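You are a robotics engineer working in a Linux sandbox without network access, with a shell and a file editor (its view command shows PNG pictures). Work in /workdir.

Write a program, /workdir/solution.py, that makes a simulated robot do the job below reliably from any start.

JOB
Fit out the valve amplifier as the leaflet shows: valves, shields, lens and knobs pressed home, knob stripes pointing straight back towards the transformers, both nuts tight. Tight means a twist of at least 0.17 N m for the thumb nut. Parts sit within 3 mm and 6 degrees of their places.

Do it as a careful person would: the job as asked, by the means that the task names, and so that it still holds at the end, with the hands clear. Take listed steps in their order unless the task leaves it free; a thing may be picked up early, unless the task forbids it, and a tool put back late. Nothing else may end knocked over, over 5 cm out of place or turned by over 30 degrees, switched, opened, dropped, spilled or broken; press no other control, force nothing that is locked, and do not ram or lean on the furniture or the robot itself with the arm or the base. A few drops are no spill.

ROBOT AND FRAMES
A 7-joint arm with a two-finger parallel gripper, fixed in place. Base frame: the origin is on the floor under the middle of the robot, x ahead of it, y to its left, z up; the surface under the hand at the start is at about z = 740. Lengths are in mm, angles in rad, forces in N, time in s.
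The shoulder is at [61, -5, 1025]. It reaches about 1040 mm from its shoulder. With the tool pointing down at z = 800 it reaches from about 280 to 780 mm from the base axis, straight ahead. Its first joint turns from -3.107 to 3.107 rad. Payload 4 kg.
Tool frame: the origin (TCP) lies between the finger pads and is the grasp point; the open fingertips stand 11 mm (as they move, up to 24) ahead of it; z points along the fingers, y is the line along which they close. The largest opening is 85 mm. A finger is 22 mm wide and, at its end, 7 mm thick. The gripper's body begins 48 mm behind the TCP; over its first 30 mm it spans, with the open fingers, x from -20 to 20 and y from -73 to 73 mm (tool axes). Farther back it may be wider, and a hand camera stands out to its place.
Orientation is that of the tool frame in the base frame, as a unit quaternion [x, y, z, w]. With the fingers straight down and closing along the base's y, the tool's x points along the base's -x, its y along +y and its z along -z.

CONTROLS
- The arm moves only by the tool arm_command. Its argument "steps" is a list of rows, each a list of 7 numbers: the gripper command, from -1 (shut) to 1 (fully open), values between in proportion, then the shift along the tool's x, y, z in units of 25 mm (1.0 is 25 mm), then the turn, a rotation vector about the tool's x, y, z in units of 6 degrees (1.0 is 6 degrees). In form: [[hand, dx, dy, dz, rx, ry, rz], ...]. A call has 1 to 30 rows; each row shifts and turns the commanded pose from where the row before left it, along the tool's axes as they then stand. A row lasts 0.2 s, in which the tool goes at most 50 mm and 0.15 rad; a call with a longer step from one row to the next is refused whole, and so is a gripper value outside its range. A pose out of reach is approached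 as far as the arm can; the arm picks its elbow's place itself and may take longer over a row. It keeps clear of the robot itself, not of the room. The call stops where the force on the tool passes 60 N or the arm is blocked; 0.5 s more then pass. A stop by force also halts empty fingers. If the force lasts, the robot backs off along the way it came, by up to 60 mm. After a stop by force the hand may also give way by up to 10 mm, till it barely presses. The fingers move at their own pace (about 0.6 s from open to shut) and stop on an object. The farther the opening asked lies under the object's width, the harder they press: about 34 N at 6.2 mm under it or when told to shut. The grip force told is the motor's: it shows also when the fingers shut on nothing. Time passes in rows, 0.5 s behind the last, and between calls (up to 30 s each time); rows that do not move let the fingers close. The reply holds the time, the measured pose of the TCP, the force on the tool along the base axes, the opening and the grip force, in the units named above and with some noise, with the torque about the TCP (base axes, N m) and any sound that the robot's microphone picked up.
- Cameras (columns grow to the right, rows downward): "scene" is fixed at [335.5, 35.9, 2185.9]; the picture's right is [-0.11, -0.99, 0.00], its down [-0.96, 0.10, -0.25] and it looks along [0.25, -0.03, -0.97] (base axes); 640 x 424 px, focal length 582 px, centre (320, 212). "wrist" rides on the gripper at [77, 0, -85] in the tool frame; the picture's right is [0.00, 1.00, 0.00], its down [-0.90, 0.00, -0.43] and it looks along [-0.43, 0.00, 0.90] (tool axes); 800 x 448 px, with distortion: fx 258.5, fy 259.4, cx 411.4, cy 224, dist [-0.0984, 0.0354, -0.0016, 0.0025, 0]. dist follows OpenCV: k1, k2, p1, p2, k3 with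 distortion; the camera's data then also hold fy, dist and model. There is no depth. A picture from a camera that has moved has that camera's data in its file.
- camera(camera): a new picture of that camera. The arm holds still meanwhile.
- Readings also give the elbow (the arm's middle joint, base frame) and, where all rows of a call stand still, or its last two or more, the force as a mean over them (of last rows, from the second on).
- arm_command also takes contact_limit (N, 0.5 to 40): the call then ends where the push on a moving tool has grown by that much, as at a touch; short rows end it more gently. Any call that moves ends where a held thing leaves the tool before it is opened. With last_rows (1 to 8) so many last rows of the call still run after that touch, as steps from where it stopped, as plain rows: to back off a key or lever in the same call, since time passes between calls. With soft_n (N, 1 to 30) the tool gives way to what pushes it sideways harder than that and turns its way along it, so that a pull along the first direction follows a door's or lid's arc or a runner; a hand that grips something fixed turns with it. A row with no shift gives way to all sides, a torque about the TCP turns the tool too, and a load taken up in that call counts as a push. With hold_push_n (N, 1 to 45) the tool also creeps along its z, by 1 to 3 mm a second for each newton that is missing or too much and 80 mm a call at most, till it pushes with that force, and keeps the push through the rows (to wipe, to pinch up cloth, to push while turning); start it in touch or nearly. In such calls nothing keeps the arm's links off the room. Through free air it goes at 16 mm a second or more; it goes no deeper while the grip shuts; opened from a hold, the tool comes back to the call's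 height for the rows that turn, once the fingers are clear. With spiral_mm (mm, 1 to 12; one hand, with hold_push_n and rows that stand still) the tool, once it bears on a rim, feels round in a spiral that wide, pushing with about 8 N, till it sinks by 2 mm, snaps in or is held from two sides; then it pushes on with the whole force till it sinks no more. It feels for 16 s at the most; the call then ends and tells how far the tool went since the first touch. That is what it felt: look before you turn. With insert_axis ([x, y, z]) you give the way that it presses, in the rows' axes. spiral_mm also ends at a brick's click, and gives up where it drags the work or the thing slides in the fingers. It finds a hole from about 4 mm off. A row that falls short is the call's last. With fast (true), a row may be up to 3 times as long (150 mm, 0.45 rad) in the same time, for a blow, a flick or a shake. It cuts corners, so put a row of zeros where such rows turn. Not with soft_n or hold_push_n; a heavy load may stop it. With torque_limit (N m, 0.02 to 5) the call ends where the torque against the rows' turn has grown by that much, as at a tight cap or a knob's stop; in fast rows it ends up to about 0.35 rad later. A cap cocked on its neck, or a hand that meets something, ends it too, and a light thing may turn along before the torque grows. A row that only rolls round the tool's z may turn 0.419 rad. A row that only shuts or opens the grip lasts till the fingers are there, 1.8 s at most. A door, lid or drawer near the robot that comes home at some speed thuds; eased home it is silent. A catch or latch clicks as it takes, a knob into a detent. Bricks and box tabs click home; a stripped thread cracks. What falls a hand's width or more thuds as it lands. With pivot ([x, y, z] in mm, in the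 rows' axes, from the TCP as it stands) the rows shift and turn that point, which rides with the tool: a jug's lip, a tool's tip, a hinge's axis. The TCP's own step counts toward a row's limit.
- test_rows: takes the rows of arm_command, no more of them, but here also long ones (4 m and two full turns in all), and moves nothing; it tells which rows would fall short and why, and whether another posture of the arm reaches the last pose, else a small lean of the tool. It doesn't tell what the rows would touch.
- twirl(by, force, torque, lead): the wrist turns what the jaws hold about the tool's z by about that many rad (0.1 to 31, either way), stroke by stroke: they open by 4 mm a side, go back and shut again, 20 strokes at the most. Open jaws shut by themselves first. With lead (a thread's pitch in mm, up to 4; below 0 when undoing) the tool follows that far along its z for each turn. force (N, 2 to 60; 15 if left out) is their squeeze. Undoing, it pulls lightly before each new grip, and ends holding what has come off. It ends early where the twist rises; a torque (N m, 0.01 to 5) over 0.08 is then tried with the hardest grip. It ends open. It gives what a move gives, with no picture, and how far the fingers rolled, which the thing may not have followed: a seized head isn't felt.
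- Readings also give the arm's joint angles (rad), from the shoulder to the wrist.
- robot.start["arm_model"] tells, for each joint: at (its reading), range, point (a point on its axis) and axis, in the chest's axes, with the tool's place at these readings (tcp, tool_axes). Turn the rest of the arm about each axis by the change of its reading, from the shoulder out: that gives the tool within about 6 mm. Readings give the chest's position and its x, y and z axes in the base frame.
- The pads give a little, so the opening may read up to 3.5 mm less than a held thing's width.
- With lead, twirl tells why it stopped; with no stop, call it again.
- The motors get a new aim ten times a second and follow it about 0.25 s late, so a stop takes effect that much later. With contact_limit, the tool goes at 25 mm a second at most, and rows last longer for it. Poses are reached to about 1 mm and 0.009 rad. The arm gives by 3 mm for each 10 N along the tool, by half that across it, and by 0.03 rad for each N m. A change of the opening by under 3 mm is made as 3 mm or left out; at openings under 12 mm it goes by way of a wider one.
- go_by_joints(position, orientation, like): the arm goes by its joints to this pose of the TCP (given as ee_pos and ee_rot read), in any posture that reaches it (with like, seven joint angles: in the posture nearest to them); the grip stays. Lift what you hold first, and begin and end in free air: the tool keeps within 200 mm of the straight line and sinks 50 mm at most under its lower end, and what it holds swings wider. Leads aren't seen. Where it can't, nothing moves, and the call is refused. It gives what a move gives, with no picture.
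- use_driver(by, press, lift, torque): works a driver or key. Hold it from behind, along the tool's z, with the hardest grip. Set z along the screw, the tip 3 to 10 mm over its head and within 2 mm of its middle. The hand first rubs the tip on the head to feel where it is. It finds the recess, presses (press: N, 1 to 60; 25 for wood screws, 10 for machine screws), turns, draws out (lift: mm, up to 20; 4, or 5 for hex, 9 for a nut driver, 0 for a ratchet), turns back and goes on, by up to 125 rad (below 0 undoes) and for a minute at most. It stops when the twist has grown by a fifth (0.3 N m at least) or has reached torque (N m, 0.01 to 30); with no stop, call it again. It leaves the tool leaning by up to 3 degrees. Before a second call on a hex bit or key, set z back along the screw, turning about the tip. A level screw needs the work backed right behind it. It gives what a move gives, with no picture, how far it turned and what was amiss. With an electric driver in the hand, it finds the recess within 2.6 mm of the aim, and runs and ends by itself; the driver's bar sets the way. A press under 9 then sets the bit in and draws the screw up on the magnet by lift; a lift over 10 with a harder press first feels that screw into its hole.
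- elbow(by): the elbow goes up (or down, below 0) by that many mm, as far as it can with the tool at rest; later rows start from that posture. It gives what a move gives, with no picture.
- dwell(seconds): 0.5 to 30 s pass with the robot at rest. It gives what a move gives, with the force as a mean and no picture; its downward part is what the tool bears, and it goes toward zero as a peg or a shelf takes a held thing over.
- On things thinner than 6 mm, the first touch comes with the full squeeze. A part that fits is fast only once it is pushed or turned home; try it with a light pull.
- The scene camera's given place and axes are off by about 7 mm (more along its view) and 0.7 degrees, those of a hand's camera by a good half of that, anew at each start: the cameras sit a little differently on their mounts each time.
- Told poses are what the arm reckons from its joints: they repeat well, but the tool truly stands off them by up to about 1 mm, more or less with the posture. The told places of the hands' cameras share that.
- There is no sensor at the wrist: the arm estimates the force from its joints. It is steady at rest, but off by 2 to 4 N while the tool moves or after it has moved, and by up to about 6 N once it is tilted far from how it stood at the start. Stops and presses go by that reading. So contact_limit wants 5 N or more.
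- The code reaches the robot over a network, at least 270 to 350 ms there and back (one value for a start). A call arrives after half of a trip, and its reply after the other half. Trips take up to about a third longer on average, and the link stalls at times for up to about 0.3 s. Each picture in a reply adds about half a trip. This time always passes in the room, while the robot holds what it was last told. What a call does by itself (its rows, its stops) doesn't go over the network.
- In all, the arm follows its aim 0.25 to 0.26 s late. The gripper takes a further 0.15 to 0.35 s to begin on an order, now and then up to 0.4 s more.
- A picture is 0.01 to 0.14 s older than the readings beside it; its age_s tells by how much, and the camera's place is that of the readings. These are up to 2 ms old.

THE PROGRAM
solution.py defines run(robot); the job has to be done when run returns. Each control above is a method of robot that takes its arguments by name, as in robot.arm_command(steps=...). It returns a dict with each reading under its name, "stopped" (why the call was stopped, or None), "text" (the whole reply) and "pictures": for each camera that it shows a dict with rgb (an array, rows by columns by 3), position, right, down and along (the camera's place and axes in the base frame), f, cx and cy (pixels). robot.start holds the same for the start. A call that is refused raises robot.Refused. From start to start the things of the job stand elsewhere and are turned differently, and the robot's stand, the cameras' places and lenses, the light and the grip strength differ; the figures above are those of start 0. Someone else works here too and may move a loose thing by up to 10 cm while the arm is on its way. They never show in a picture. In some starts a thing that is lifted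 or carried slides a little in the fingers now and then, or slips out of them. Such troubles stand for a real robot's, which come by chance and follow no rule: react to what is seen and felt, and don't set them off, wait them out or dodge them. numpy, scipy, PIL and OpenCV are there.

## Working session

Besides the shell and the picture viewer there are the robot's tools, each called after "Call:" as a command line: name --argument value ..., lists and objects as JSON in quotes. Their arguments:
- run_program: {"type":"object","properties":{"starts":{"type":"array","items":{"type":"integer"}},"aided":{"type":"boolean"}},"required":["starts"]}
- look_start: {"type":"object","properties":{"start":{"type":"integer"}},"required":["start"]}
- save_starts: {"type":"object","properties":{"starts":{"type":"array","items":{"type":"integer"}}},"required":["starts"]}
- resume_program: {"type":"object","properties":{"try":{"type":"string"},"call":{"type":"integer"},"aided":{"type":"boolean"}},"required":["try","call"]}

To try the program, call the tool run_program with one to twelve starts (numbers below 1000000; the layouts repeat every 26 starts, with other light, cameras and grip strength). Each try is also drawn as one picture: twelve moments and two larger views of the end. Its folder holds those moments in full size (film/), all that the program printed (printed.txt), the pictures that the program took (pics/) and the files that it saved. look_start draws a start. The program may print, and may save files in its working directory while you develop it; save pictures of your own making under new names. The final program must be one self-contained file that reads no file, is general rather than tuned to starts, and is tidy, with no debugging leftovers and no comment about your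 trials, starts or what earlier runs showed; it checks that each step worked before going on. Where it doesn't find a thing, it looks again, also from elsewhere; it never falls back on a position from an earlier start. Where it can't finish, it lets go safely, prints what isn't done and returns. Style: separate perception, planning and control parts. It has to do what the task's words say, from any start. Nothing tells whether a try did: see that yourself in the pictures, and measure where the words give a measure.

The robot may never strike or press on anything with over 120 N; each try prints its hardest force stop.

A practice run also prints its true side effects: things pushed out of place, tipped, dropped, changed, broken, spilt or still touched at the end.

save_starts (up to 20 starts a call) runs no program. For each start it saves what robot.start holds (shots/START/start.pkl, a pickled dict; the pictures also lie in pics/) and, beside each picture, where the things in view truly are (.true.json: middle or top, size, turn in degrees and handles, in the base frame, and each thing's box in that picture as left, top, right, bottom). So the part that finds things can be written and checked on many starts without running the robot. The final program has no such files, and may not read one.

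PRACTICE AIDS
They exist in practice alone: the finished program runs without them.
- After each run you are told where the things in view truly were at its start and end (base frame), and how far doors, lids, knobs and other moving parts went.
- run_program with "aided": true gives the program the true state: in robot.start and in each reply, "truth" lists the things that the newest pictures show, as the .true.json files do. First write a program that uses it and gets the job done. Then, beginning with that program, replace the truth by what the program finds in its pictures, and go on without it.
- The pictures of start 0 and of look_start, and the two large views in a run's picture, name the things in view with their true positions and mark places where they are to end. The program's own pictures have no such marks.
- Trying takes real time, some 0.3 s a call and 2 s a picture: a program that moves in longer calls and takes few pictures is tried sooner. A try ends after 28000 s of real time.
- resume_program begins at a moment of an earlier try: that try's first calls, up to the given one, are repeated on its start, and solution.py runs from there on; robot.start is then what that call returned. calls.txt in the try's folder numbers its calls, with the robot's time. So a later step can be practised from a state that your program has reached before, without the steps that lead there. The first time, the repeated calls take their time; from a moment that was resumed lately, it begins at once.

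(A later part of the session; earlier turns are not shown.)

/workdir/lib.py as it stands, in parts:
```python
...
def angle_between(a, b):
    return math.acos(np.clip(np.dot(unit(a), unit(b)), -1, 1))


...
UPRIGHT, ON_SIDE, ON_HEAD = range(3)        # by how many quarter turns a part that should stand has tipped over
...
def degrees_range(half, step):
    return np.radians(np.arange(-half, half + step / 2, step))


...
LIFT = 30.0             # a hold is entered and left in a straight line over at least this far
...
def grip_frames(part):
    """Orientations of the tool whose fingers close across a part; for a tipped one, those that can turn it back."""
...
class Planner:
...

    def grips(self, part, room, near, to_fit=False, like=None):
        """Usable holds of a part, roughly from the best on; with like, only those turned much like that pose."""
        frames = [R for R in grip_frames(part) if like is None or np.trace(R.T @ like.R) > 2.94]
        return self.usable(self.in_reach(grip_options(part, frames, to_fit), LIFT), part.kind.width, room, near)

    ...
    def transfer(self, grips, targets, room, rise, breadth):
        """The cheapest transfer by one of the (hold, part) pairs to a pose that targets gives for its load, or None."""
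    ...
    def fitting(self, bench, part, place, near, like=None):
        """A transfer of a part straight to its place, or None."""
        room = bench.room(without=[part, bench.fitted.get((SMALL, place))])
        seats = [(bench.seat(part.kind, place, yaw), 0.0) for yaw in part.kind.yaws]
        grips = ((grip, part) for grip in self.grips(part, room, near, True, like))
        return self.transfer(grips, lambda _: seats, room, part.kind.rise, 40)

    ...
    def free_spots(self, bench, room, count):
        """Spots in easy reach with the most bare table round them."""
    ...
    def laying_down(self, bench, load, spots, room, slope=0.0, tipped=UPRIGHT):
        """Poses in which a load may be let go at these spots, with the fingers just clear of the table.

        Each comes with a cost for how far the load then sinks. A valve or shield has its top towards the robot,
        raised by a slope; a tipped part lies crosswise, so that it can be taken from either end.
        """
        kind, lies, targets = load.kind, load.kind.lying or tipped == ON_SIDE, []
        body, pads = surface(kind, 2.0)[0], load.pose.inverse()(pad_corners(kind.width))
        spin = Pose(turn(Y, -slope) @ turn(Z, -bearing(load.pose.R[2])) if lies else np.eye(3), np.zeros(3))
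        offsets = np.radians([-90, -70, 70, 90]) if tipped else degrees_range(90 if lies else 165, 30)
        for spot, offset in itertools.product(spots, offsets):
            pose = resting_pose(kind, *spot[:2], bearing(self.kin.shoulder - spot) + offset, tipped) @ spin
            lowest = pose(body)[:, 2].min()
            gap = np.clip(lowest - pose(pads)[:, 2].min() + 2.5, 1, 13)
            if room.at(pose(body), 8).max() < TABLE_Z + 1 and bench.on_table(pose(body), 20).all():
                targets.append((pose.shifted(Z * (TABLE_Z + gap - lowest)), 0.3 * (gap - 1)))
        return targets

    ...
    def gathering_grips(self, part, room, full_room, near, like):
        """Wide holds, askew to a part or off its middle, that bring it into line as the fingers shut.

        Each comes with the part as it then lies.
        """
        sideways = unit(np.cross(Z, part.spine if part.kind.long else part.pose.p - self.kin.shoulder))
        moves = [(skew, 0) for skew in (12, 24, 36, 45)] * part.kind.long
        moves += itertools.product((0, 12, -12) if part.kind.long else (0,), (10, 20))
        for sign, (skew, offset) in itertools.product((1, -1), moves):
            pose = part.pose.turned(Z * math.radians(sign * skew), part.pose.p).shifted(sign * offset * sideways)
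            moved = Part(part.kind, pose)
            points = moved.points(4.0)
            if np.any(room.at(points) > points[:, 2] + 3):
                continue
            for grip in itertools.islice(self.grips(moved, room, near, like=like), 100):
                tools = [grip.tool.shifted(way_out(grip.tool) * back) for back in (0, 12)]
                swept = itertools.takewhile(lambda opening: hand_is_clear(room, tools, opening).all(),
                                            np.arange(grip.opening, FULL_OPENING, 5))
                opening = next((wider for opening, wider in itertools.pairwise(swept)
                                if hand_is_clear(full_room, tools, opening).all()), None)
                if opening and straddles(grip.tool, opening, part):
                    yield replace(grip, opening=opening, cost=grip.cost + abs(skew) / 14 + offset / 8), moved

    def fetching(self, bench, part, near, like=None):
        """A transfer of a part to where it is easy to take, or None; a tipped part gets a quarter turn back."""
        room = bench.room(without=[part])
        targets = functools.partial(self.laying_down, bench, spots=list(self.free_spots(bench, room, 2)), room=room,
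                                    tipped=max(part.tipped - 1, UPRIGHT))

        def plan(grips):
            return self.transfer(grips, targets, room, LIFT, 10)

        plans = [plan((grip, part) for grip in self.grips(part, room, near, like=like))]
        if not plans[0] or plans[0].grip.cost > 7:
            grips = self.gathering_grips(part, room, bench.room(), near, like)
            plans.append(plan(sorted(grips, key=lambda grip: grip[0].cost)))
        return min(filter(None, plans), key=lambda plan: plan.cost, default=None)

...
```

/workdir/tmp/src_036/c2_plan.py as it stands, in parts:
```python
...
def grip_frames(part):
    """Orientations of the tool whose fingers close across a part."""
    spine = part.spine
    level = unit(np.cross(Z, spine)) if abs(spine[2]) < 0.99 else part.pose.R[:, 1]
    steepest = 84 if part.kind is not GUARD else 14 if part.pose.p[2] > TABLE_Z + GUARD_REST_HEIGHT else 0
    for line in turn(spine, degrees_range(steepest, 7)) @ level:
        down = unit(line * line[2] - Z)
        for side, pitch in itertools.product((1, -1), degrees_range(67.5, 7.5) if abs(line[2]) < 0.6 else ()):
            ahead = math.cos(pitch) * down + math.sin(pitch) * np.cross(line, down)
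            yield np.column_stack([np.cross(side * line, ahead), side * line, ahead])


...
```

```bash
cd /workdir && cat src/e_job.py
```

```text
# ======================================================================================
# The job
# ======================================================================================

ATTEMPTS = 18               # for each place
TIGHT = 0.25                # N m
THREAD_PITCH = 1.0
LIGHT_PUSH, TRIAL_PUSH, SPIRAL_PUSH, FULL_PUSH = 8.0, 12.0, 28.0, 36.0
MOST_SLIDE = 12.0           # how far a part may give way in the fingers while it is pressed


class Unfinished(Exception):
    """The job cannot go on."""


class Job:
    def __init__(self, robot):
        self.arm = Arm(robot)
        self.planner = Planner(Kinematics(robot.start))
        self.correction = np.zeros(6)
        self.bench = None
        self.load = None            # the held part, in the tool frame
        self.taken_by = None        # the hold in which it was picked up
        self.fetched = set()        # parts that were laid on a free spot
        self.to_do = [kind for kind in LEAFLET_ORDER for _ in kind.places]

    def say(self, *words):
        print(*words)

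    # ---- Getting about and looking ----

    def room(self):
        return self.bench.room() if self.bench else HeightMap(np.zeros(3))

    def travel(self, pose, near=None):
        """Swings through free air to a pose; False if there is no way."""
        kin, arm, room = self.planner.kin, self.arm, self.room()
        goal, _ = kin.posture(pose, *((arm.joints, 1.0) if near is None else (near, 5.0)))
        if goal is None or not hand_is_clear(room, [pose], arm.gap, roomy=True)[0]:
            return False
        if np.linalg.norm(pose.p - arm.pose.p) < 60 and np.abs(goal - arm.joints).max() < 0.3:
            return arm.follow([pose])
        route = self.planner.route(arm.joints, goal, room, arm.gap, self.load)
        if not route:
            self.say("  no route", arm.joints.round(1), goal.round(1))
        for posture in route or ():
            way = self.planner.poses_along(arm.joints, posture, 12)[1:]
            way[-1] = pose if posture is goal else way[-1]
            if not arm.swing(way, posture):
                return False
        return bool(route) and np.linalg.norm(pose.p - arm.pose.p) < 8

    def go_over(self, hold):
        return self.travel(hold.way[-1], hold.posture)

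    def shoot(self):
        return View(self.arm.picture(), self.arm.gap, self.correction)

    def look_from(self, poses):
        self.arm.set_opening(FULL_OPENING)
        return [self.shoot() for pose in poses if self.travel(self.planner.pulled_in(pose))]

    def sight_amplifier(self, pose):
        """The amplifier's rough pose, or None, and the view of it; a doubtful match gets a second look."""
        score, rough, views = 0.0, None, self.look_from([pose])
        if views:
            score, rough = find_amplifier(views[0])
        if 0.45 < score < 0.65 and 300 < np.linalg.norm(rough.p[:2]) < 950:
            views = self.look_from([overview_of(rough.p)]) or views
            score, rough = find_amplifier(views[0])
        return rough if score > 0.56 else None, views

    def find_bench(self):
        """Finds the amplifier and what stands round it, and learns how the camera is mounted."""
        for attempt, pose in enumerate(overview_poses()):
            rough, views = self.sight_amplifier(pose)
            if not rough:
                continue
            views += self.look_from([*calibration_poses(rough, 0.3 * attempt), *survey_poses(rough, 0.03 * attempt)])
            amp, correction = calibrate(views, rough) or (None, None)
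            leaflet = amp and find_leaflet(views, amp)
            if leaflet:
                self.correction = correction
                self.bench = Bench(amp, leaflet, fit_riser(views, leaflet), find_rack(views, amp, 560, 178))
                self.note_parts(views, amp.p, 640)
                self.bench.strangers = map_strangers(views, self.bench)
                return
        raise Unfinished("the amplifier and its leaflet were not found")

    def note_parts(self, views, centre, half, spare=()):
        """Looks anew for the loose parts round a centre; a known part that no view could show is kept.

        Of a spare kind one more is sought than is missing, as something else may have been taken for it.
        """
        bench, room = self.bench, self.bench.room()
        expected = [part for part in bench.loose if np.abs(part.pose.p - centre)[:2].max() < half - 60
                    and best_views(part.pose.p, views, 1, room.clear_sight)]
        bench.loose = [part for part in bench.loose if part not in expected]
        bench.loose += find_parts(views, bench, [*bench.missing(), *spare], centre, half, expected)
        bench.guard_rest = bench.guard_rest or next((part.pose for part in bench.loose if part.kind is GUARD), None)

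    def look_round(self, point):
        views, rack = self.look_from(poses_over(point)), self.bench.rack
        if views and rack and np.linalg.norm(rack.p - point) < 200:
            self.bench.rack = find_rack(views, rack, 40, 16) or rack
        self.note_parts(views, point, 200)

    def search(self, attempt, spare):
        views = self.look_from(survey_poses(self.bench.amp, 0.13 * (attempt % 3 - 1)))
        self.note_parts(views, self.bench.amp.p, 760, spare)

    # ---- Taking a part ----

    def back_out(self, hold):
        """Goes from where the tool is, at or near a hold, up the hold's way."""
        low = self.arm.pose.shifted(way_out(hold.tool) * max(hold.way[0].p[2] - self.arm.pose.p[2], 0))
        self.arm.follow([low], 10.0)
        self.arm.follow([pose for pose in hold.way[1:] if pose.p[2] > low.p[2] or pose is hold.way[-1]])

    def look_closely(self, part, hold):
        """Goes most of the way to a hold and notes where the part lies; False if it is not about where it was."""
        arm = self.arm
        arm.set_opening(FULL_OPENING)
        if not self.go_over(hold):
            self.planner.mishaps.append(hold.tool)
            return False
        views, way = [self.shoot()], stand_off(hold, 65)
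        if not hand_is_clear(self.room(), way, FULL_OPENING, roomy=True).all():
            arm.set_opening(hold.opening)
        if not arm.follow(way[1:]):
            self.planner.mishaps.append(hold.tool)
            self.back_out(hold)
            return False
        views.append(self.shoot())
        seen = fit_part(GUARD, part.pose, views) if part.kind is GUARD else examine(part, views, self.bench)
        moved = np.linalg.norm(seen.pose.p - part.pose.p)
        self.say(f"  seen {seen.score:.2f} moved {moved:.1f} {math.degrees(angle_between(seen.pose.axis, part.pose.axis)):.0f}")
        if self.bench.believes(seen) and moved < 12:
            tipped, part.pose, part.score = part.tipped, seen.pose, seen.score
            if part.tipped == tipped:
                return True
        self.planner.mishaps.append(hold.tool)
        self.back_out(hold)
        self.look_round(part.pose.p)
        return False

    def enter(self, hold):
        """Goes from over a hold into it; False if something is in the way."""
        arm = self.arm
        arm.set_opening(hold.opening)
        if not arm.follow([pose for pose in hold.way[1:2] if pose.p[2] < arm.pose.p[2]] + hold.way[:1], 12.0):
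            return False
        arm.settle(hold.way[0])
        return arm.feel_to(hold.tool)

    def take(self, part, plan, replan):
        """Picks a part up; gives the plan as fitted to a close look, or None."""
        if not self.look_closely(part, plan.grip):
            return None
        arm, rough, plan = self.arm, plan, replan(plan.grip.tool)
        if not plan or plan.cost > rough.cost + 2.5:
            self.say("  plan lost")
            self.planner.mishaps.append(rough.grip.tool)
            self.back_out(rough.grip)
            return None
        if self.enter(plan.grip):
            tool = arm.pose
            if part.flat:
                arm.follow([plan.grip.tool.shifted(-1.6 * Z)])
            arm.set_opening(0)
            self.say(f"  gap {arm.gap - part.kind.width:.1f} off", (tool.p - plan.grip.tool.p).round(1))
            if arm.holds(part.kind):
                self.bench.loose.remove(part)
                self.load, self.taken_by = plan.load, plan.grip
            else:
                arm.set_opening(plan.grip.opening)
        else:
            self.say("  touched", (arm.pose.p - plan.grip.tool.p).round(1))
        if not self.load:
            self.planner.mishaps.append(plan.grip.tool)
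        self.back_out(plan.grip)
        if self.still_holding():
            return plan
        self.look_round(part.pose.p)
        return None

    def still_holding(self):
        if self.load and not self.arm.holds(self.load.kind):
            self.say("  lost", self.arm.gap, self.arm.pose.p.round())
            self.load = None
        return self.load is not None

    # ---- Moving a part to where it is easier to take ----

    def lay_down(self, release):
        """Lays the held part on the table; True if it was let go there."""
        arm = self.arm
        if not self.go_over(release) or not self.still_holding():
            return False
        lowered = arm.follow(release.way[1::-1])
        if lowered:
            arm.feel_to(release.tool.shifted(-2 * Z), 5)
            self.say("  laid", (arm.pose.p - release.tool.p).round(1))
        laid = self.still_holding() and lowered
        if laid:
            part = Part(self.load.kind, release.tool @ self.load.pose)
            part.pose, self.load = come_to_rest(part, self.bench.supports()), None
            arm.set_opening(release.opening)
            self.bench.loose.append(part)
            self.fetched.add(part)
        self.back_out(release)
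        return laid

    def put_away_load(self):
        """Lays the held part, if there is one, on a free spot, or else back where it lay."""
        if not self.still_holding():
            return
        for release in itertools.chain(self.planner.putting_down(self.bench, self.load, self.arm.joints),
                                       [self.taken_by]):
            if self.lay_down(release):
                self.look_round(release.tool.p)
            if not self.still_holding():
                return
        raise Unfinished("there is no room to lay a part down")

    def fetch(self, part, plan):
        plan = self.take(part, plan, lambda like: self.planner.fetching(self.bench, part, self.arm.joints, like))
        if plan and self.lay_down(plan.release) and plan.grip.opening > part.kind.width + 15:
            self.look_round((plan.release.tool @ plan.load.pose).p)

    def shove(self, part, plan):
        arm, before = self.arm, part.pose.p
        if not self.look_closely(part, plan.start):
            return
        start, end = (plan.start.shifted(part.pose.p - before), plan.end.shifted(part.pose.p - before))
        run = end.tool.p - start.tool.p
        if self.enter(start.shifted(8 * plan.on_top * Z)):
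            if plan.on_top:
                arm.drag(start.tool, run)
            else:
                arm.feel_to(end.tool, 12)
        if np.linalg.norm(arm.pose.p - start.tool.p) < np.linalg.norm(arm.pose.p - end.tool.p):
            self.planner.mishaps.append(start.tool)
        self.say("  shoved", (arm.pose.p - end.tool.p).round(1))
        self.back_out(end.shifted((arm.pose.p - end.tool.p) * [1, 1, 0]))
        self.look_round(before + run / 2)

    # ---- Fitting a part ----

    def soundings(self, kind, lines):
        """Sets the held part down along one upright line of the tool after another.

        Yields the line, the force read in free air, and how far over its seat the part stands.
        """
        arm, seat = self.arm, lines[0].p[2]
        hover, arm.sounds = arm.pose.p[2], ""
        for line in lines:
            arm.follow([arm.pose.at_height(hover), line.at_height(hover)])
            arm.settle(line.at_height(hover))
            unloaded = arm.force[2]
            arm.feel_to(line.at_height(seat - 8), 6)
            self.say("  touch", (arm.pose.p - lines[0].p).round(1))
            if not self.still_holding():
                return
            yield line, unloaded, arm.pose.p[2] - seat
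            hover = max(seat + kind.rim + 5, arm.pose.p[2] + 4)

    def press_home(self, kind, release):
        """Finds the hole or the collar under the held part and presses it home; True if it snapped."""
        arm, seat, bottomed = self.arm, release.p[2], 0
        spirals = [4, 6, 8] if kind.rubs else []
        for line, unloaded, short in self.soundings(kind, probing_lines(release, kind)):
            arm.press_down(line, unloaded, FULL_PUSH if short < 5 else TRIAL_PUSH, FULL_PUSH, seat - MOST_SLIDE)
            self.say("  press", (arm.pose.p - release.p).round(1), arm.snapped)
            if spirals and not arm.snapped and arm.pose.p[2] > seat + 6:
                arm.spiral_in(spirals.pop(0), SPIRAL_PUSH)
                self.say("  spiral", (arm.pose.p - release.p).round(1), arm.snapped)
            bottomed += arm.pose.p[2] < seat + 5
            if arm.snapped or bottomed == 2 or arm.pose.p[2] < seat - 0.7 * MOST_SLIDE:
                break
        return arm.snapped

    def set_on_studs(self, kind, release):
        """Lowers the held guard or nut over the studs; True if it went down over them."""
        arm, lines, highest = self.arm, probing_lines(release, kind), None
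        for line, unloaded, short in self.soundings(kind, lines[:7] + lines):
            if highest is None or short < highest - 0.5:
                arm.press_down(line, unloaded, LIGHT_PUSH, LIGHT_PUSH, release.p[2] - 4)
                short = arm.pose.p[2] - release.p[2]
                self.say("  press", (self.arm.pose.p - release.p).round(1), False)
            highest = max(short, highest or short)
            if short < (max(4, highest - 13) if kind is GUARD else max(7.5, highest - 3)):
                return True
        return False

    def stripe_error(self, place):
        """How far the stripe of the knob in the fingers is turned from straight back, or None if it is not seen."""
        seat = self.bench.seat(KNOB, place, KNOB.yaws[0])
        seen = stripe_pose(Pose(seat.R, self.arm.pose(self.load.pose.p)), self.shoot(), 60)
        self.say("  stripe", seen and round(math.degrees(wrap(bearing(seen.R[:, 0]) - bearing(seat.R[:, 0]))), 1))
        return seen and wrap(bearing(seen.R[:, 0]) - bearing(seat.R[:, 0]))

    def slip_on_shaft(self, release):
        """Finds the shaft under the held knob; gives the force read in free air, or None if it is not found."""
        arm, on_shaft, spirals = self.arm, release.p[2] + 6, [4, 6, 8]
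        for line, unloaded, _ in self.soundings(KNOB, probing_lines(release, KNOB)):
            if arm.pose.p[2] > on_shaft:
                arm.press_down(line, unloaded, LIGHT_PUSH, LIGHT_PUSH, on_shaft)
                self.say("  press", (arm.pose.p - release.p).round(1), False)
            if arm.pose.p[2] > on_shaft and spirals:
                arm.spiral_in(spirals.pop(0), LIGHT_PUSH)
                self.say("  spiral", (arm.pose.p - release.p).round(1), arm.snapped)
            if arm.pose.p[2] <= on_shaft:
                return unloaded
        return None

    def fit_knob(self, place, release):
        """Slips the held knob on its shaft, turns its stripe straight back and presses it home; True if it snapped."""
        arm, shaft = self.arm, self.bench.seat(KNOB, place).p
        error = self.stripe_error(place)
        unloaded = None if error is None else self.slip_on_shaft(release.turned(-Z * error, shaft))
        if unloaded is None:
            return False
        for _ in range(4):
            error = self.stripe_error(place)
            if abs(error or 0) < math.radians(1.7):
                break
            arm.twist(-error, shaft)
        if not arm.snapped:
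            arm.press_down(arm.pose, unloaded, FULL_PUSH, FULL_PUSH, release.p[2] - MOST_SLIDE)
        self.say("  press", (arm.pose.p - release.p).round(1), arm.snapped)
        return arm.snapped

    def straddle_nut(self, place):
        """Brings the open fingers round a nut that sits on its stud; gives the hold."""
        for _ in range(4):
            hold = self.planner.screwing(self.bench, place, self.arm.joints)
            if not hold:
                break
            if self.go_over(hold):
                if self.enter(hold):
                    return hold
                self.back_out(hold)
            self.planner.mishaps.append(hold.tool)
        raise Unfinished("a nut on its stud could not be taken hold of")

    def tighten(self, place):
        """Screws down a nut that sits on its stud."""
        arm, hold, confirmed = self.arm, self.straddle_nut(place), 0
        for _ in range(25):
            confirmed = confirmed + 1 if arm.screw_down(6, TIGHT, THREAD_PITCH) else 0
            self.say("  twirl", (arm.pose.p - hold.tool.p).round(1), confirmed, arm.text.split("fingers rolled")[-1].split())
            if arm.gap < NUT.width + 6:
                arm.set_opening(hold.opening)
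            rolled = axes_from(hold.tool.axis, arm.pose.R[:, 0])
            if confirmed == 2:
                break
            arm.settle(Pose(rolled, hold.tool.p))
        self.back_out(replace(hold, way=[Pose(rolled, pose.p) for pose in hold.way]))
        if confirmed < 2:
            raise Unfinished("a nut did not get tight")

    def seat(self, kind, place, release):
        """Brings the held part from over its place on to it; True if it got there."""
        if not self.arm.follow(release.way[1::-1]):
            return False
        if kind in (GUARD, NUT):
            return self.set_on_studs(kind, release.tool)
        return self.fit_knob(place, release.tool) if kind is KNOB else self.press_home(kind, release.tool)

    def install(self, part, place, plan):
        arm, kind = self.arm, part.kind
        plan = self.take(part, plan, lambda like: self.planner.fitting(self.bench, part, place, arm.joints, like))
        if not plan or not self.go_over(plan.release) or not self.still_holding():
            return
        seated = self.seat(kind, place, plan.release)
        if seated:
            self.bench.fitted[kind, place] = Part(kind, plan.release.tool @ plan.load.pose)
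            self.load = None
            arm.set_opening(plan.release.opening)
        elif self.still_holding():
            self.planner.mishaps.append(plan.release.tool)
        self.back_out(plan.release)
        if seated and kind is NUT:
            self.tighten(place)

    # ---- The whole job ----

    def moves(self, kind, place, shove_first):
        """Moves that would bring a place a step nearer to being filled, the most promising first."""
        planner, bench, near = self.planner, self.bench, self.arm.joints
        parts = sorted((part for part in bench.loose if part.kind is kind),
                       key=lambda part: (part not in self.fetched, planner.trouble_at(part.pose.p)))
        last_resorts = []
        if parts and shove_first:
            yield self.shove, parts[0], planner.shoving(bench, parts[0], near)
        for part in parts:
            direct = None if part.tipped else planner.fitting(bench, part, place, near)
            if direct and (direct.cost < 8 or part in self.fetched):
                yield self.install, part, place, direct
            fetch = planner.fetching(bench, part, near) if part.tipped or part not in self.fetched else None
            if fetch and fetch.grip.cost < 10:
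                yield self.fetch, part, fetch
            last_resorts += [(self.install, part, place, direct), (self.fetch, part, fetch)]
        for part in parts:
            yield self.shove, part, planner.shoving(bench, part, near)
        yield from last_resorts

    def fill(self, kind, place):
        setbacks = 0
        for attempt in range(ATTEMPTS):
            missing, mishaps = len(self.bench.missing()), len(self.planner.mishaps)
            moves = self.moves(kind, place, shove_first=setbacks % 3 == 2)
            action, *arguments = next((move for move in moves if move[-1]), [None])
            if action:
                self.say(kind.name, place, {"install": "fit"}.get(action.__name__, action.__name__), arguments[0].pose.p[:2].round(), round(getattr(arguments[-1], "cost", 0), 1))
                action(*arguments)
                self.put_away_load()
            if (kind, place) in self.bench.fitted:
                return
            setbacks = setbacks + 1 if len(self.planner.mishaps) > mishaps else 0
            if not action or len(self.bench.missing()) > missing:
                self.say(f"{kind.name} search")
                self.search(attempt, [] if action or kind in self.bench.missing() else [kind])
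        raise Unfinished(f"a {kind.name} could not be found or fitted")

    def work(self):
        self.find_bench()
        for kind in LEAFLET_ORDER:
            for place in sorted(kind.places, key=lambda place: -np.linalg.norm(self.bench.seat(kind, place).p[:2])):
                self.fill(kind, place)
                self.to_do.remove(kind)

    def let_go(self):
        """Rises clear of everything and lays down what is still held."""
        self.arm.feel_to(self.planner.pulled_in(self.arm.pose.at_height(max(self.arm.pose.p[2], TRAVEL_Z))), 15)
        self.put_away_load()


def run(robot):
    job = Job(robot)
    for step in (job.work, job.let_go):
        try:
            step()
        except (Unfinished, robot.Refused) as reason:
            print("Stopped:", reason)
    if job.to_do:
        print("Not fitted:", ", ".join(kind.name for kind in job.to_do))
    else:
        print("All parts are fitted and both nuts are tight.")
```

```bash
cd /workdir && cat src/a1_base.py src/a2_things.py src/a3_parts.py
```

```text
"""Fits out the valve amplifier: valves, shields, guard, nuts, knobs and lens.

The file has five parts: descriptions of the things, perception, planning, control and the job.
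Lengths are in mm and forces in N; angles are in rad unless a name or a comment says degrees.
"""
import functools
import itertools
import math
from dataclasses import dataclass, field, replace

import cv2
import numpy as np
from scipy.optimize import least_squares
from scipy.spatial.transform import Rotation

# ======================================================================================
# Geometry and descriptions of the things
# ======================================================================================

X, Y, Z = np.eye(3)


def unit(v):
    v = np.asarray(v, float)
    return v / np.maximum(np.linalg.norm(v, axis=-1, keepdims=True), 1e-12)


def heading(angle):
    return np.array([math.cos(angle), math.sin(angle), 0.0])


def bearing(v):
    return math.atan2(v[1], v[0])


def wrap(angle):
    return (angle + math.pi) % math.tau - math.pi


def turn(axis, angle):
    """Rotation matrices about one axis; the angle may be an array."""
    x, y, z = axis
    cross = np.array([[0, -z, y], [z, 0, -x], [-y, x, 0]])
    angle = np.asarray(angle, float)[..., None, None]
    return np.eye(3) + np.sin(angle) * cross + (1 - np.cos(angle)) * (cross @ cross)


def axes_from(z, x):
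    """The frame with this z axis whose x axis is nearest to the given one."""
    z = unit(z)
    x = unit(x - np.dot(x, z) * z)
    return np.column_stack([x, np.cross(z, x), z])


def angle_between(a, b):
    return math.acos(np.clip(np.dot(unit(a), unit(b)), -1, 1))


class Pose:
    """A rigid placement: rotation matrix R and position p."""

    def __init__(self, R, p):
        self.R, self.p = np.asarray(R, float), np.asarray(p, float)

    def __matmul__(self, other):
        return Pose(self.R @ other.R, self.R @ other.p + self.p)

    def __call__(self, points):
        return np.asarray(points, float) @ self.R.T + self.p

    def inverse(self):
        return Pose(self.R.T, -self.R.T @ self.p)

    def shifted(self, by):
        return Pose(self.R, self.p + by)

    def at_height(self, z):
        return Pose(self.R, [*self.p[:2], z])

    def turned(self, rotation_vector, about):
        R = Rotation.from_rotvec(rotation_vector).as_matrix()
        return Pose(R @ self.R, about + R @ (self.p - about))

    @property
    def axis(self):
        return self.R[:, 2]


# ---- The hand, in the tool frame ----

FULL_OPENING = 85.0
PAD_WIDTH, PAD_LENGTH = 22.0, 37.5
CAMERA_ON_HAND = Pose(axes_from([-0.43, 0, 0.9027], Y), [77, 0, -85])


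def fingertip(opening):
    """How far the fingertips stand ahead of the TCP; they swing forward as they shut."""
    return 24 - 57.15 * (0.995 - math.sqrt(1 - ((opening / 2 - 5.6) / 57.15) ** 2))


def finger_pieces(opening):
    """One finger as lofts between rectangles (z, x from, x to, y from, y to); the pad comes first."""
    y, z = opening / 2, fingertip(opening)
    crank = -62 - 0.27 * opening
    return [((z, -11, 11, y, y + 7), (z - PAD_LENGTH, -11, 11, y, y + 7)),
            ((z - 6, -7.5, 7.5, y + 7, y + 13), (z - 38, -7.5, 7.5, y + 7, y + 13)),
            ((z - 36, -14, 14, y, y + 14), (z - 46, -19, 19, y, y + 30)),
            ((z - 46, -14, 14, y + 17, y + 31), (crank + 3, -14, 14, 52, 68)),
            ((z - 46, -19, 19, y, y + 14), (-77, -19, 19, 6, 20))]


HAND_PIECES = [((-48, -20, 20, -22, 22), (-75, -30, 30, -42, 42)),
               ((-66, -14, 14, -68, 68), (-93, -14, 14, -68, 68)),
               ((-75, -30, 30, -42, 42), (-100, -38, 38, -42, 42))]
WRIST_PIECES = [((-100, -38, 38, -36, 36), (-310, -45, 45, -43, 43)),
                ((-83, -55, -35, -17, 17), (-118, -55, -35, -17, 17)),
                ((-82, 66, 90, -14, 14), (-110, 66, 99, -14, 14)),
                ((-105, 45, 85, -14, 14), (-128, 37, 70, -14, 14)),
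                ((-143, 37, 78, -46, 46), (-167, 37, 78, -46, 46))]


def loft_points(piece, spacing=1000.0):
    """Points on the surface of a loft; with a wide spacing, just its corners."""
    front, back = np.array(piece, float)
    sizes = abs(front[0] - back[0]), max(front[2] - front[1], back[2] - back[1]), front[4] - front[3]
    grid = np.array(list(itertools.product(*(np.linspace(0, 1, math.ceil(s / spacing) + 1) for s in sizes))))
    t, u, v = grid[np.any((grid == 0) | (grid == 1), axis=1)].T
    z, x0, x1, y0, y1 = (front + np.outer(t, back - front)).T
    return np.column_stack([x0 + u * (x1 - x0), y0 + v * (y1 - y0), z])


def both_sides(points):
    return np.vstack([points, points * [1, -1, 1]])


# ---- The amplifier: origin in the middle of its deck, x to the right, y to the back ----

TABLE_Z = 740.0
DECK_HEIGHT = 52.0
RINGS = [(-62, 12), (0, 12), (62, 12)]
COLLARS = [(-75, -42), (-15, -42), (45, -42)]
DIALS = [(-108, -85), (-46, -85), (16, -85), (78, -85)]
POSTS = [(-112, 12), (112, 12)]
LAMP = (124, -85)
TRANSFORMERS = [(-70, 77), (30, 77)]
DECK_BLOCKS = [(TRANSFORMERS, 41, 26, 67), ([(113, 76)], 16, 16, 61), (POSTS, 6, 6, 94), (POSTS, 3, 3, 110),
               (COLLARS, 12, 12, 12), (DIALS + [LAMP], 4, 4, 13)]      # places, half sizes and height


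# ---- The valve rack: origin in the middle of its top ----

RACK_SIZE = (200.0, 110.0, 18.0)
RACK_HOLES = [(x, 30, 10.5) for x in (-77.5, -15.5, 46.5)] + [(x, -30, 7) for x in (-46.5, 15.5, 77.5)]


# ---- The riser: origin over the front of its legs, in the middle of its top, y to the back ----

RISER_Z = 850.0
RISER_HALF_WIDTH, RISER_OVERHANG = 226.0, 6.0
RISER_OPENING = (204.0, 17.0)       # the half width between its legs, and how far under its top that begins
LEAFLET_SIZE = (420.0, 148.0, 262.0)        # it leans back on the riser
BENCH_HALF_WIDTH, BENCH_DEPTH = 680.0, 545.0        # the stretch of table before the riser
WALL_DEPTH = 200.0


# ---- The parts: each has its origin in its middle and its z axis towards its top ----


@dataclass(frozen=True, eq=False)
class Kind:
    name: str
    places: list            # where on the deck the parts of this kind belong
    seat: float             # height of a fitted part's middle over the deck
    profile: list           # (height, radius, colour up to the next entry), from the bottom up
    width: float            # between the pads
    hold: tuple             # the stretch of the body that the pads may touch
    anchors: tuple          # points of that stretch to aim the fingers at
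    sunk: float             # when it is fitted, there is no room for fingers below this height
    lying: tuple = None     # if it rests on its side: height of its middle and rise of its axis
    rise: float = 22.0      # how far over its seat it is well clear of all that stands there
    rim: float = 12.0       # how far over its seat it stands if it just misses
    play: float = 1.8       # the spacing of tries that are sure to hit its hole or stud
    tries: int = 12
    rubs: bool = False      # whether it may be rubbed round on a rim without harm
    yaws: tuple = tuple(np.radians(np.arange(0, 360, 15)))      # how it may be turned when fitted

    @property
    def foot(self):
        return self.profile[0][0]

    @property
    def top(self):
        return self.profile[-1][0]

    @property
    def radius(self):
        return max(r for _, r, _ in self.profile)

    @property
    def core(self):
        """Half the length of the line that the part surrounds by about its radius."""
        return max((GUARD_HALF_LENGTH if self is GUARD else self.top) - self.radius, 0)

    @property
    def long(self):
        return self.hold[1] - self.hold[0] > 20 or bool(self.lying)


OUTPUT = Kind("output valve", RINGS[:2], 37,
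              [(-47.5, 0, "pins"), (-47.5, 9, "pins"), (-37, 9, "black"), (-37, 16, "black"), (-15.5, 16, "black"),
               (-15.5, 15, "glass"), (36, 15, "dome"), (42, 12, "dome"), (46, 7, "dome"), (47.5, 0, None)],
              31.0, hold=(-14, 36), anchors=(-4, 4, 12, 20, 28), sunk=-30, lying=(15.4, -0.02))
RECTIFIER = Kind("rectifier valve", RINGS[2:], 39,
                 [(-49.5, 0, "pins"), (-49.5, 9, "pins"), (-38.5, 9, "orange"), (-38.5, 15, "orange"),
                  (-15, 15, "glass"), (-6, 15.5, "glass"), (12, 19, "glass"), (33, 14, "glass"), (39, 14, "dome"),
                  (46, 9.5, "dome"), (49.5, 0, None)],
                 38.5, hold=(5, 19), anchors=(8, 12, 16), sunk=-30, lying=(18.0, 0.087))
SMALL = Kind("small valve", COLLARS, 21,
             [(-27.5, 0, "pins"), (-27.5, 6.5, "pins"), (-20.5, 6.5, "pins"), (-20.5, 10, "glass"), (20, 10, "dome"),
              (24, 7.5, "dome"), (26.5, 4, "dome"), (27.5, 0, None)],
             20.5, hold=(-20, 20), anchors=(-8, 0, 4, 8, 12), sunk=-7, lying=(10.0, 0.0), rubs=True)
SHIELD = Kind("valve shield", COLLARS, 27, [(-27, 0, "hollow"), (-27, 14, "steel"), (27, 14, "steel"), (27, 0, None)],
              28.5, hold=(-27, 27), anchors=(-20, -12, -4, 4, 12, 20), sunk=-13, lying=(14.0, 0.0), rise=59,
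              play=1.2, tries=25)
GUARD = Kind("valve guard", [(0, 12)], 97, [(-3, 15, "black"), (3, 15, None)],
             30.0, hold=(-100, 100), anchors=(-88, -45, -31, -14, 0, 14, 31, 45, 88), sunk=-20, rise=26, rim=16,
             tries=25, yaws=(0, math.pi))
NUT = Kind("thumb nut", POSTS, 107, [(-7, 0, "brass"), (-7, 12.5, "brass"), (7, 12.5, "brass"), (7, 0, None)],
           24.7, hold=(-7, 7), anchors=(-4, 0, 4), sunk=-7, tries=25)
KNOB = Kind("knob", DIALS, 11, [(-8.5, 0, "black"), (-8.5, 11.3, "black"), (8.5, 11.3, "black"), (8.5, 0, None)],
            22.4, hold=(-8.5, 8.5), anchors=(-4, 0, 4), sunk=-9, rubs=True, yaws=(math.pi / 2,))
LENS = Kind("lamp lens", [LAMP], 10,
            [(-8, 0, "bore"), (-8, 4.5, "red"), (-8, 8.5, "red"), (2, 8.5, "red"), (6, 6, "red"), (8, 0, None)],
            16.5, hold=(-8, 3), anchors=(-5, -2, 1), sunk=-8, rubs=True)
LEAFLET_ORDER = [OUTPUT, RECTIFIER, SMALL, SHIELD, GUARD, NUT, KNOB, LENS]
GUARD_HALF_LENGTH, GUARD_REST_HEIGHT = 127.0, 14.0
GUARD_REST_BLOCKS = [(-70, 0, 8, 26, 14), (70, 0, 8, 26, 14), (0, 0, 70, 8, 5)]     # place, half sizes and height


UPRIGHT, ON_SIDE, ON_HEAD = range(3)        # by how many quarter turns a part that should stand has tipped over


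def resting_pose(kind, x, y, yaw, tipped=UPRIGHT):
    """A part's pose at rest on the table. The yaw is that of its top if it lies, else that of its x axis."""
    height, rise = kind.lying or ((-kind.foot, kind.radius, kind.top)[tipped], (1 - tipped) * math.pi / 2)
    return Pose(turn(Z, yaw) @ turn(Y, math.pi / 2 - rise), [x, y, TABLE_Z + height])


@dataclass(eq=False)
class Part:
    kind: Kind
    pose: Pose
    score: float = 0.0
    note: tuple = None

    @property
    def spine(self):
        return self.pose.R[:, 0] if self.kind is GUARD else self.pose.axis

    @property
    def tipped(self):
        return UPRIGHT if self.kind.long else round(angle_between(self.pose.axis, Z) / (math.pi / 2))

    @property
    def lies(self):
        return bool(self.kind.lying) or self.tipped == ON_SIDE

    @property
    def yaw(self):
        return bearing(self.pose.axis if self.lies else self.pose.R[:, 0])

    @property
    def flat(self):
        """True if the part lies so low that only the very fingertips can take it."""
        return self.pose.p[2] < TABLE_Z + 4

    def points(self, spacing):
        return self.pose(surface(self.kind, spacing)[0])


@functools.cache
def surface(kind, spacing=1.5):
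    """Points all over a part, with their outward normals, the areas they stand for and their colours."""
    if kind is GUARD:
        points = loft_points([(z, -GUARD_HALF_LENGTH, GUARD_HALF_LENGTH, -15, 15) for z in (-3, 3)], spacing)
        normals = unit(np.trunc(points / [GUARD_HALF_LENGTH, 15, 3]))
        return points, normals, np.full(len(points), spacing ** 2), np.full(len(points), "black")
    rows, colours = [], []
    for (s0, r0, colour), (s1, r1, _) in itertools.pairwise(kind.profile):
        length = math.hypot(s1 - s0, r1 - r0)
        rings = math.ceil(length / spacing)
        for t in (np.arange(rings) + 0.5) / rings:
            s, r = s0 + t * (s1 - s0), r0 + t * (r1 - r0)
            count = math.ceil(math.tau * r / spacing)
            for a in (np.arange(count) + len(rows) * 0.38) * math.tau / count:
                rows.append([*(r * heading(a) + s * Z), *((s1 - s0) * heading(a) + (r0 - r1) * Z) / length,
                             math.tau * r / count * length / rings])
            colours += [colour] * count
    rows = np.array(rows)
    return rows[:, :3], rows[:, 3:6], rows[:, 6], np.array(colours)
```

```bash
cd /workdir && cat src/c2_plan.py tmp/p5.py
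```

```text
# ---- Room for the hand ----

TRAVEL_Z = 1000.0       # the TCP's height on the way between things
EASY_REACH = 712.0      # from the shoulder to the wrist, with some bend left in the elbow
LIFT = 30.0             # a hold is entered and left in a straight line over at least this far


@functools.cache
def hand_points(opening):
    """Points on the fingertips, and on the rest of the hand."""
    pieces = finger_pieces(opening)
    return (both_sides(np.vstack([loft_points(piece, 3.7) for piece in pieces[:2]])).astype(np.float32),
            np.vstack([both_sides(loft_points(piece, 10)) for piece in pieces[2:]]
                      + [loft_points(piece, 13) for piece in HAND_PIECES + WRIST_PIECES]).astype(np.float32))


@functools.cache
def pad_corners(opening):
    return both_sides(loft_points(finger_pieces(opening)[0]))


def stays_over(room, poses, points, margin, gap):
    """For each pose, whether these points stay a gap over all that is within a margin."""
    R, p = np.array([pose.R for pose in poses], np.float32), np.array([pose.p for pose in poses], np.float32)
    points = points @ R.reshape(-1, 3, 3).transpose(0, 2, 1) + p.reshape(-1, 1, 3)
    return np.all(points[..., 2] >= room.at(points, margin) + gap, axis=1)


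def hand_is_clear(room, poses, opening, roomy=False):
    tips, rest = hand_points(round(opening))
    clear = stays_over(room, poses, tips, 5 if roomy else 2, 1.4)
    clear[clear] = stays_over(room, list(itertools.compress(poses, clear)), rest, *((14, 9) if roomy else (8, 4)))
    return clear


def way_out(tool):
    """The steepest way up along which the pads slide off what they held."""
    return unit(Z - tool.R[2, 1] * tool.R[:, 1])


def between(a, b, share):
    rotation = Rotation.from_matrix(b.R @ a.R.T).as_rotvec()
    return a.turned(rotation * share, a.p).shifted((b.p - a.p) * share)


# ---- Ways to hold a part ----

PAD_SPOTS = [(0, 4.5), (0, 8), (0, 13), (0, 19), (-7, 4.5), (7, 4.5)]      # across a pad, and back from its tip


@dataclass(eq=False)
class Hold:
    """Where the tool takes hold of a part or lets it go."""

    tool: Pose
    cost: float = 0.0
    opening: float = 0.0
    posture: np.ndarray = None
    way: list = None        # the poses that lead from it up to the travelling height

    def shifted(self, by):
        return replace(self, tool=self.tool.shifted(by), way=[pose.shifted(by) for pose in self.way])


def grip_frames(part):
    """Orientations of the tool whose fingers close across a part; for a tipped one, those that can turn it back."""
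    spine = part.spine
    level = unit(np.cross(Z, spine)) if abs(spine[2]) < 0.99 else part.pose.R[:, 1]
    steepest = 84 if part.kind is not GUARD else 14 if part.pose.p[2] > TABLE_Z + GUARD_REST_HEIGHT else 0
    for line in turn(spine, degrees_range(steepest, 7)) @ level:
        down = unit(line * line[2] - Z)
        for side, pitch in itertools.product((1, -1), degrees_range(67.5, 7.5) if abs(line[2]) < 0.6 else ()):
            ahead = math.cos(pitch) * down + math.sin(pitch) * np.cross(line, down)
            if not part.tipped or angle_between(ahead, -spine) < part.tipped * math.pi / 2 - 0.5:
                yield np.column_stack([np.cross(side * line, ahead), side * line, ahead])


def pressing_cost(part, R, p):
    """The added cost of tool poses for pressing a part home; inf where the fingers are in the way or far off centre."""
    slant = angle_between(R[:, 2], -part.pose.axis)
    lowest = (p - part.pose.p) @ part.pose.axis + (pad_corners(part.kind.width) @ R.T @ part.pose.axis).min()
    off_centre = np.linalg.norm(p + 15 * R[:, 2] - part.pose.p, axis=1)
    return np.where((lowest > part.kind.sunk + 1.5) & (slant < 1.25) & (off_centre < 58), 1.2 * slant ** 2, math.inf)


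def grip_options(part, frames, to_fit):
    """Holds that have a part well between the pads, whatever may stand in their way, the best first."""
    kind, spine, holds = part.kind, part.spine, []
    middle, anchors = (part.pose(kind.top * Z), [0]) if part.flat else (part.pose.p, kind.anchors)
    stretch = np.arange(kind.hold[0], kind.hold[1] + 0.1)
    tip, body = fingertip(kind.width), part.points(8.0)
    pad = pad_corners(kind.width + 8) + Z * (tip - fingertip(kind.width + 8))
    spots = np.array([(x, 0, tip - depth) for x, depth in PAD_SPOTS])
    for R in frames:
        p = (middle + np.outer(anchors, spine)[:, None] - spots @ R.T).reshape(-1, 3)
        up = way_out(Pose(R, p))
        p += np.outer(np.maximum(TABLE_Z + 2 - p[:, 2] - (pad @ R[2]).min(), 0) / up[2], up)
        x, _, z = np.moveaxis((middle + np.outer(stretch, spine) - p[:, None]) @ R, -1, 0)
        inside = np.minimum(PAD_WIDTH / 2 - np.abs(x), PAD_LENGTH / 2 - np.abs(z - tip + PAD_LENGTH / 2))
        length, firm = np.count_nonzero(inside > 0, axis=1), inside.max(axis=1)
        lever = np.abs((inside > 0) @ stretch) / np.maximum(length, 1) / (0.8 * np.ptp(stretch) + 10)
        costs = (25 / np.maximum(length, 1) + 5 / np.maximum(firm, 0.1) + lever + 12 * R[2, 1] ** 2
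                 + 0.5 * angle_between(R[:, 2], -Z) ** 2 + 0.8 * angle_between(R @ CAMERA_ON_HAND.axis, -Z) ** 2
                 + (pressing_cost(part, R, p) if to_fit else 0))
        x, _, z = np.moveaxis((body - p[:, None]) @ R, -1, 0)
        good = (length >= 7) & (firm >= 2.5) & (costs < math.inf) & ~np.any((np.abs(x) < 34) & (z < -42), axis=1)
        distinct = {tuple(np.round(p[i] / 3)): i for i in np.argsort(-costs) if good[i]}
        holds += [Hold(Pose(R, p[i]), costs[i]) for i in distinct.values()]
    return sorted(holds, key=lambda hold: hold.cost)


@dataclass
class Transfer:
    """A plan to take a part and to let it go elsewhere."""

    grip: Hold
    release: Hold
    load: Part              # the part in the tool frame

    @property
    def cost(self):
        return self.grip.cost + self.release.cost


@dataclass
class Shove:
    """A plan to move a part over the table with the fingertips, from behind it or pressing on its top."""

    start: Hold
    end: Hold
    on_top: bool


def gaps_round(part, shifts, points):
    """For each shift of a part, how far these points lie from it, seen from above."""
    spine = part.spine[:2]
    offsets = points[:, :2] - (part.pose.p + shifts)[:, None, :2]
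    along = np.clip(offsets @ spine, -part.kind.core, part.kind.core)
    return np.linalg.norm(offsets - along[..., None] * spine, axis=-1) - part.kind.radius


def lowest_spot(R, opening, side):
    """The lowest spot of one finger (side 1 or -1) or of both (side 0), from the TCP of a tool turned like this."""
    points = hand_points(round(opening))[0]
    points = points[points[:, 1] * side >= 0] @ R.T
    return points[points[:, 2] < points[:, 2].min() + 0.5].mean(axis=0)


def straddles(tool, opening, part):
    """True if the open fingers stand on either side of a part, and low enough to catch it."""
    x, y, _ = tool.inverse()(part.pose.p + np.outer(np.linspace(*part.kind.hold, 50), part.spine)).T
    return (np.any((np.abs(x) < 8) & (np.abs(y) < opening / 2))
            and all((tool.p + lowest_spot(tool.R, opening, side))[2] < part.pose.p[2] + 2 for side in (1, -1)))


def shoving_frames(outward, step, roll_step):
    """Orientations of the tool for shoving, each with a cost for its lean; the steps are in degrees."""
    leans = [(0, 0, roll) for roll in range(0, 360, 15)]
    leans += [(yaw, lean, roll) for lean in (15, 30, 45, 60, 68, 77) for roll in range(0, 360, roll_step)
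              for yaw in [*range(-45, 45, step), *range(45, 315, 15)]]
    for yaw, lean, roll in np.radians(leans):
        yield (turn(Z, outward + yaw) @ turn(Y, math.pi - lean) @ turn(Z, roll),
               lean ** 2 + 0.3 * abs(math.sin(2 * roll)) * lean)
import sys,time; sys.path.insert(0,'.')
from dev.data import *
rng=np.random.default_rng(1)
for s in map(int,sys.argv[1:]):
    b,st=load_bench(s); job=Job(type('R',(),{'start':st})); job.bench=b; pl=job.planner; q=np.array(st['joint angles']); o=f'{s} '
    for k in LEAFLET_ORDER[:5]:
        for place in k.places: b.fitted[k,place]=Part(k,b.seat(k,place))
    b.loose=[p for p in b.loose if not p.kind.long]
    for part in b.loose:
        keep=part.pose; kind=part.kind
        for tipped in (ON_HEAD,ON_SIDE):
            part.pose=resting_pose(kind,*keep.p[:2],rng.uniform(-3,3),tipped); o+=' '+kind.name[0]
            while part.tipped:
                pr=pl.fetching(b,part,q)
                if not pr:
                    sh=pl.shoving(b,part,q)
                    o+=f'NONE{part.tipped}{part.pose.p[:2].round()}{part.pose.axis[:2].round(1)}{"S" if sh else ""}'; break
                part.pose=pr.release.tool@pr.load.pose; part.pose=come_to_rest(part,b.supports()); o+='.'
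        part.pose=keep
    print(o,flush=True)
```

```bash
cd /workdir && export OMP_NUM_THREADS=1 && python - <<'EOF'
from dev.ed import sub
sub('c2_plan.py', '''    """Orientations of the tool whose fingers close across a part; for a tipped one, those that can turn it back."""''',
 '''    """Orientations of the tool whose fingers close across a part."""''')
sub('c2_plan.py', '''            if not part.tipped or angle_between(ahead, -spine) < part.tipped * math.pi / 2 - 0.5:
                yield np.column_stack([np.cross(side * line, ahead), side * line, ahead])
''', '''            yield np.column_stack([np.cross(side * line, ahead), side * line, ahead])
''')
sub('c3_planner.py', '''    def grips(self, part, room, near, to_fit=False, like=None):
        """Usable holds of a part, roughly from the best on; with like, only those turned much like that pose."""
        frames = [R for R in grip_frames(part) if like is None or np.trace(R.T @ like.R) > 2.94]
''', '''    def grips(self, part, room, near, like, to_fit=False, slant=math.inf):
        """Usable holds of a part, roughly from the best on.

        They come from the side of its top, within a slant; if like is a pose, they are turned much like it.
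        """
        frames = [R for R in grip_frames(part)
                  if angle_between(R[:, 2], -part.pose.axis) < slant and (not like or np.trace(R.T @ like.R) > 2.94)]
''')
sub('c3_planner.py', 'self.grips(part, room, near, True, like))', 'self.grips(part, room, near, like, to_fit=True))')
sub('c3_planner.py', 'self.grips(moved, room, near, like=like)', 'self.grips(moved, room, near, like)')
sub('c3_planner.py', '''        offsets = np.radians([-90, -70, 70, 90]) if tipped else degrees_range(90 if lies else 165, 30)
''', '''        offsets = np.radians([-90, -70, 70, 90]) if tipped == ON_SIDE else degrees_range(90 if lies else 165, 30)
''')
sub('c3_planner.py', '''raised by a slope; a tipped part lies crosswise, so that it can be taken from either end.''', '''raised by a slope; a part on its side lies crosswise, so that it can be taken from either end.''')
sub('c3_planner.py', '''        """A transfer of a part to where it is easy to take, or None; a tipped part gets a quarter turn back."""
        room = bench.room(without=[part])
        targets = functools.partial(self.laying_down, bench, spots=list(self.free_spots(bench, room, 2)), room=room,
                                    tipped=max(part.tipped - 1, UPRIGHT))

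        def plan(grips):
            return self.transfer(grips, targets, room, LIFT, 10)

        plans = [plan((grip, part) for grip in self.grips(part, room, near, like=like))]
''', '''        """A transfer of a part to where it is easy to take, or None; if it can, it turns a tipped part back."""
        room = bench.room(without=[part])
        spots = list(self.free_spots(bench, room, 2))

        def plan(grips, tipped=part.tipped):
            return self.transfer(grips, lambda load: self.laying_down(bench, load, spots, room, 0, tipped),
                                 room, LIFT, 10)

        if part.tipped:
            grips = self.grips(part, room, near, like, slant=part.tipped * math.pi / 2 - 0.5)
            righting = plan(((grip, part) for grip in grips), part.tipped - 1)
            if righting:
                return righting
        plans = [plan((grip, part) for grip in self.grips(part, room, near, like))]
''')
EOF
grep -n "grips(" src/*.py dev/tips.py; dev/build.sh lib.py; sed -i 's/            while part.tipped:/            for _ in range(5):\n                if not part.tipped: break/; s/o+=.\..$/o+=str(part.tipped)/' tmp/p5.py; cat tmp/p5.py | tail -10; (timeout 500 python tmp/p5.py 0 2 4 6 8 10 12 > tmp/p5a.txt 2>&1 &) ; timeout 500 python tmp/p5.py 14 16 18 20 22 24 21; cat tmp/p5a.txt
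```

```text
src/c3_planner.py:71:    def grips(self, part, room, near, like, to_fit=False, slant=math.inf):
src/c3_planner.py:103:        grips = ((grip, part) for grip in self.grips(part, room, near, like, to_fit=True))
src/c3_planner.py:159:    def gathering_grips(self, part, room, full_room, near, like):
src/c3_planner.py:173:            for grip in itertools.islice(self.grips(moved, room, near, like), 100):
src/c3_planner.py:192:            grips = self.grips(part, room, near, like, slant=part.tipped * math.pi / 2 - 0.5)
src/c3_planner.py:196:        plans = [plan((grip, part) for grip in self.grips(part, room, near, like))]
src/c3_planner.py:198:            grips = self.gathering_grips(part, room, bench.room(), near, like)
            part.pose=resting_pose(kind,*keep.p[:2],rng.uniform(-3,3),tipped); o+=' '+kind.name[0]
            for _ in range(5):
                if not part.tipped: break
                pr=pl.fetching(b,part,q)
                if not pr:
                    sh=pl.shoving(b,part,q)
                    o+=f'NONE{part.tipped}{part.pose.p[:2].round()}{part.pose.axis[:2].round(1)}{"S" if sh else ""}'; break
                part.pose=pr.release.tool@pr.load.pose; part.pose=come_to_rest(part,b.supports()); o+=str(part.tipped)
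        part.pose=keep
    print(o,flush=True)
14  t10 t10 k10 k0 k10 k10 k10 k10 k10 k0 t10 t0 l10 l0
16  t10 t10 k10 k10 t10 t10 k10 k10 k10 k0 k10 k10 l10 l10
18  t10 t0 t10 t0 k10 k0 k10 k0 k10 k10 k10 k0 l10 l0
20  t10 t0 k10 k0 k10 k0 k10 k0 k10 k0 t10 t0 l10 l0
22  t10 t0 k10 k10 k10 k0 k10 k0 k10 k0 t10 t0 l10 l0
24  k10 k10 t10 t10 t10 t0 k10 k0 k10 k10 k10 k10 l10 l10
21  k10 k0 t10 t0 k10 k10 t10 t0 k10 k0 k10 k10 l10 l0
0  t10 t0 k10 k0 k10 k10 k10 k10 k10 k0 t10 t10 l10 l0
2  t10 t10 t10 t10 k10 k0 k10 k0 k10 k0 k10 k0 l10 l10
4  t10 t10 k10 k0 t10 t0 k10 k0 k10 k10 k10 k0 l10 l0
6  t10 t0 t10 t0 k10 k0 k10 k0 k10 k0 k10 k10 l10 l0
8  t10 t0 k10 k10 t10 t0 k10 k0 k10 k10 k10 k0 l10 l0
10  t10 t10 k10 k10 k10 k0 k10 k0 t10 t0 k10 k0 l10 l10
```

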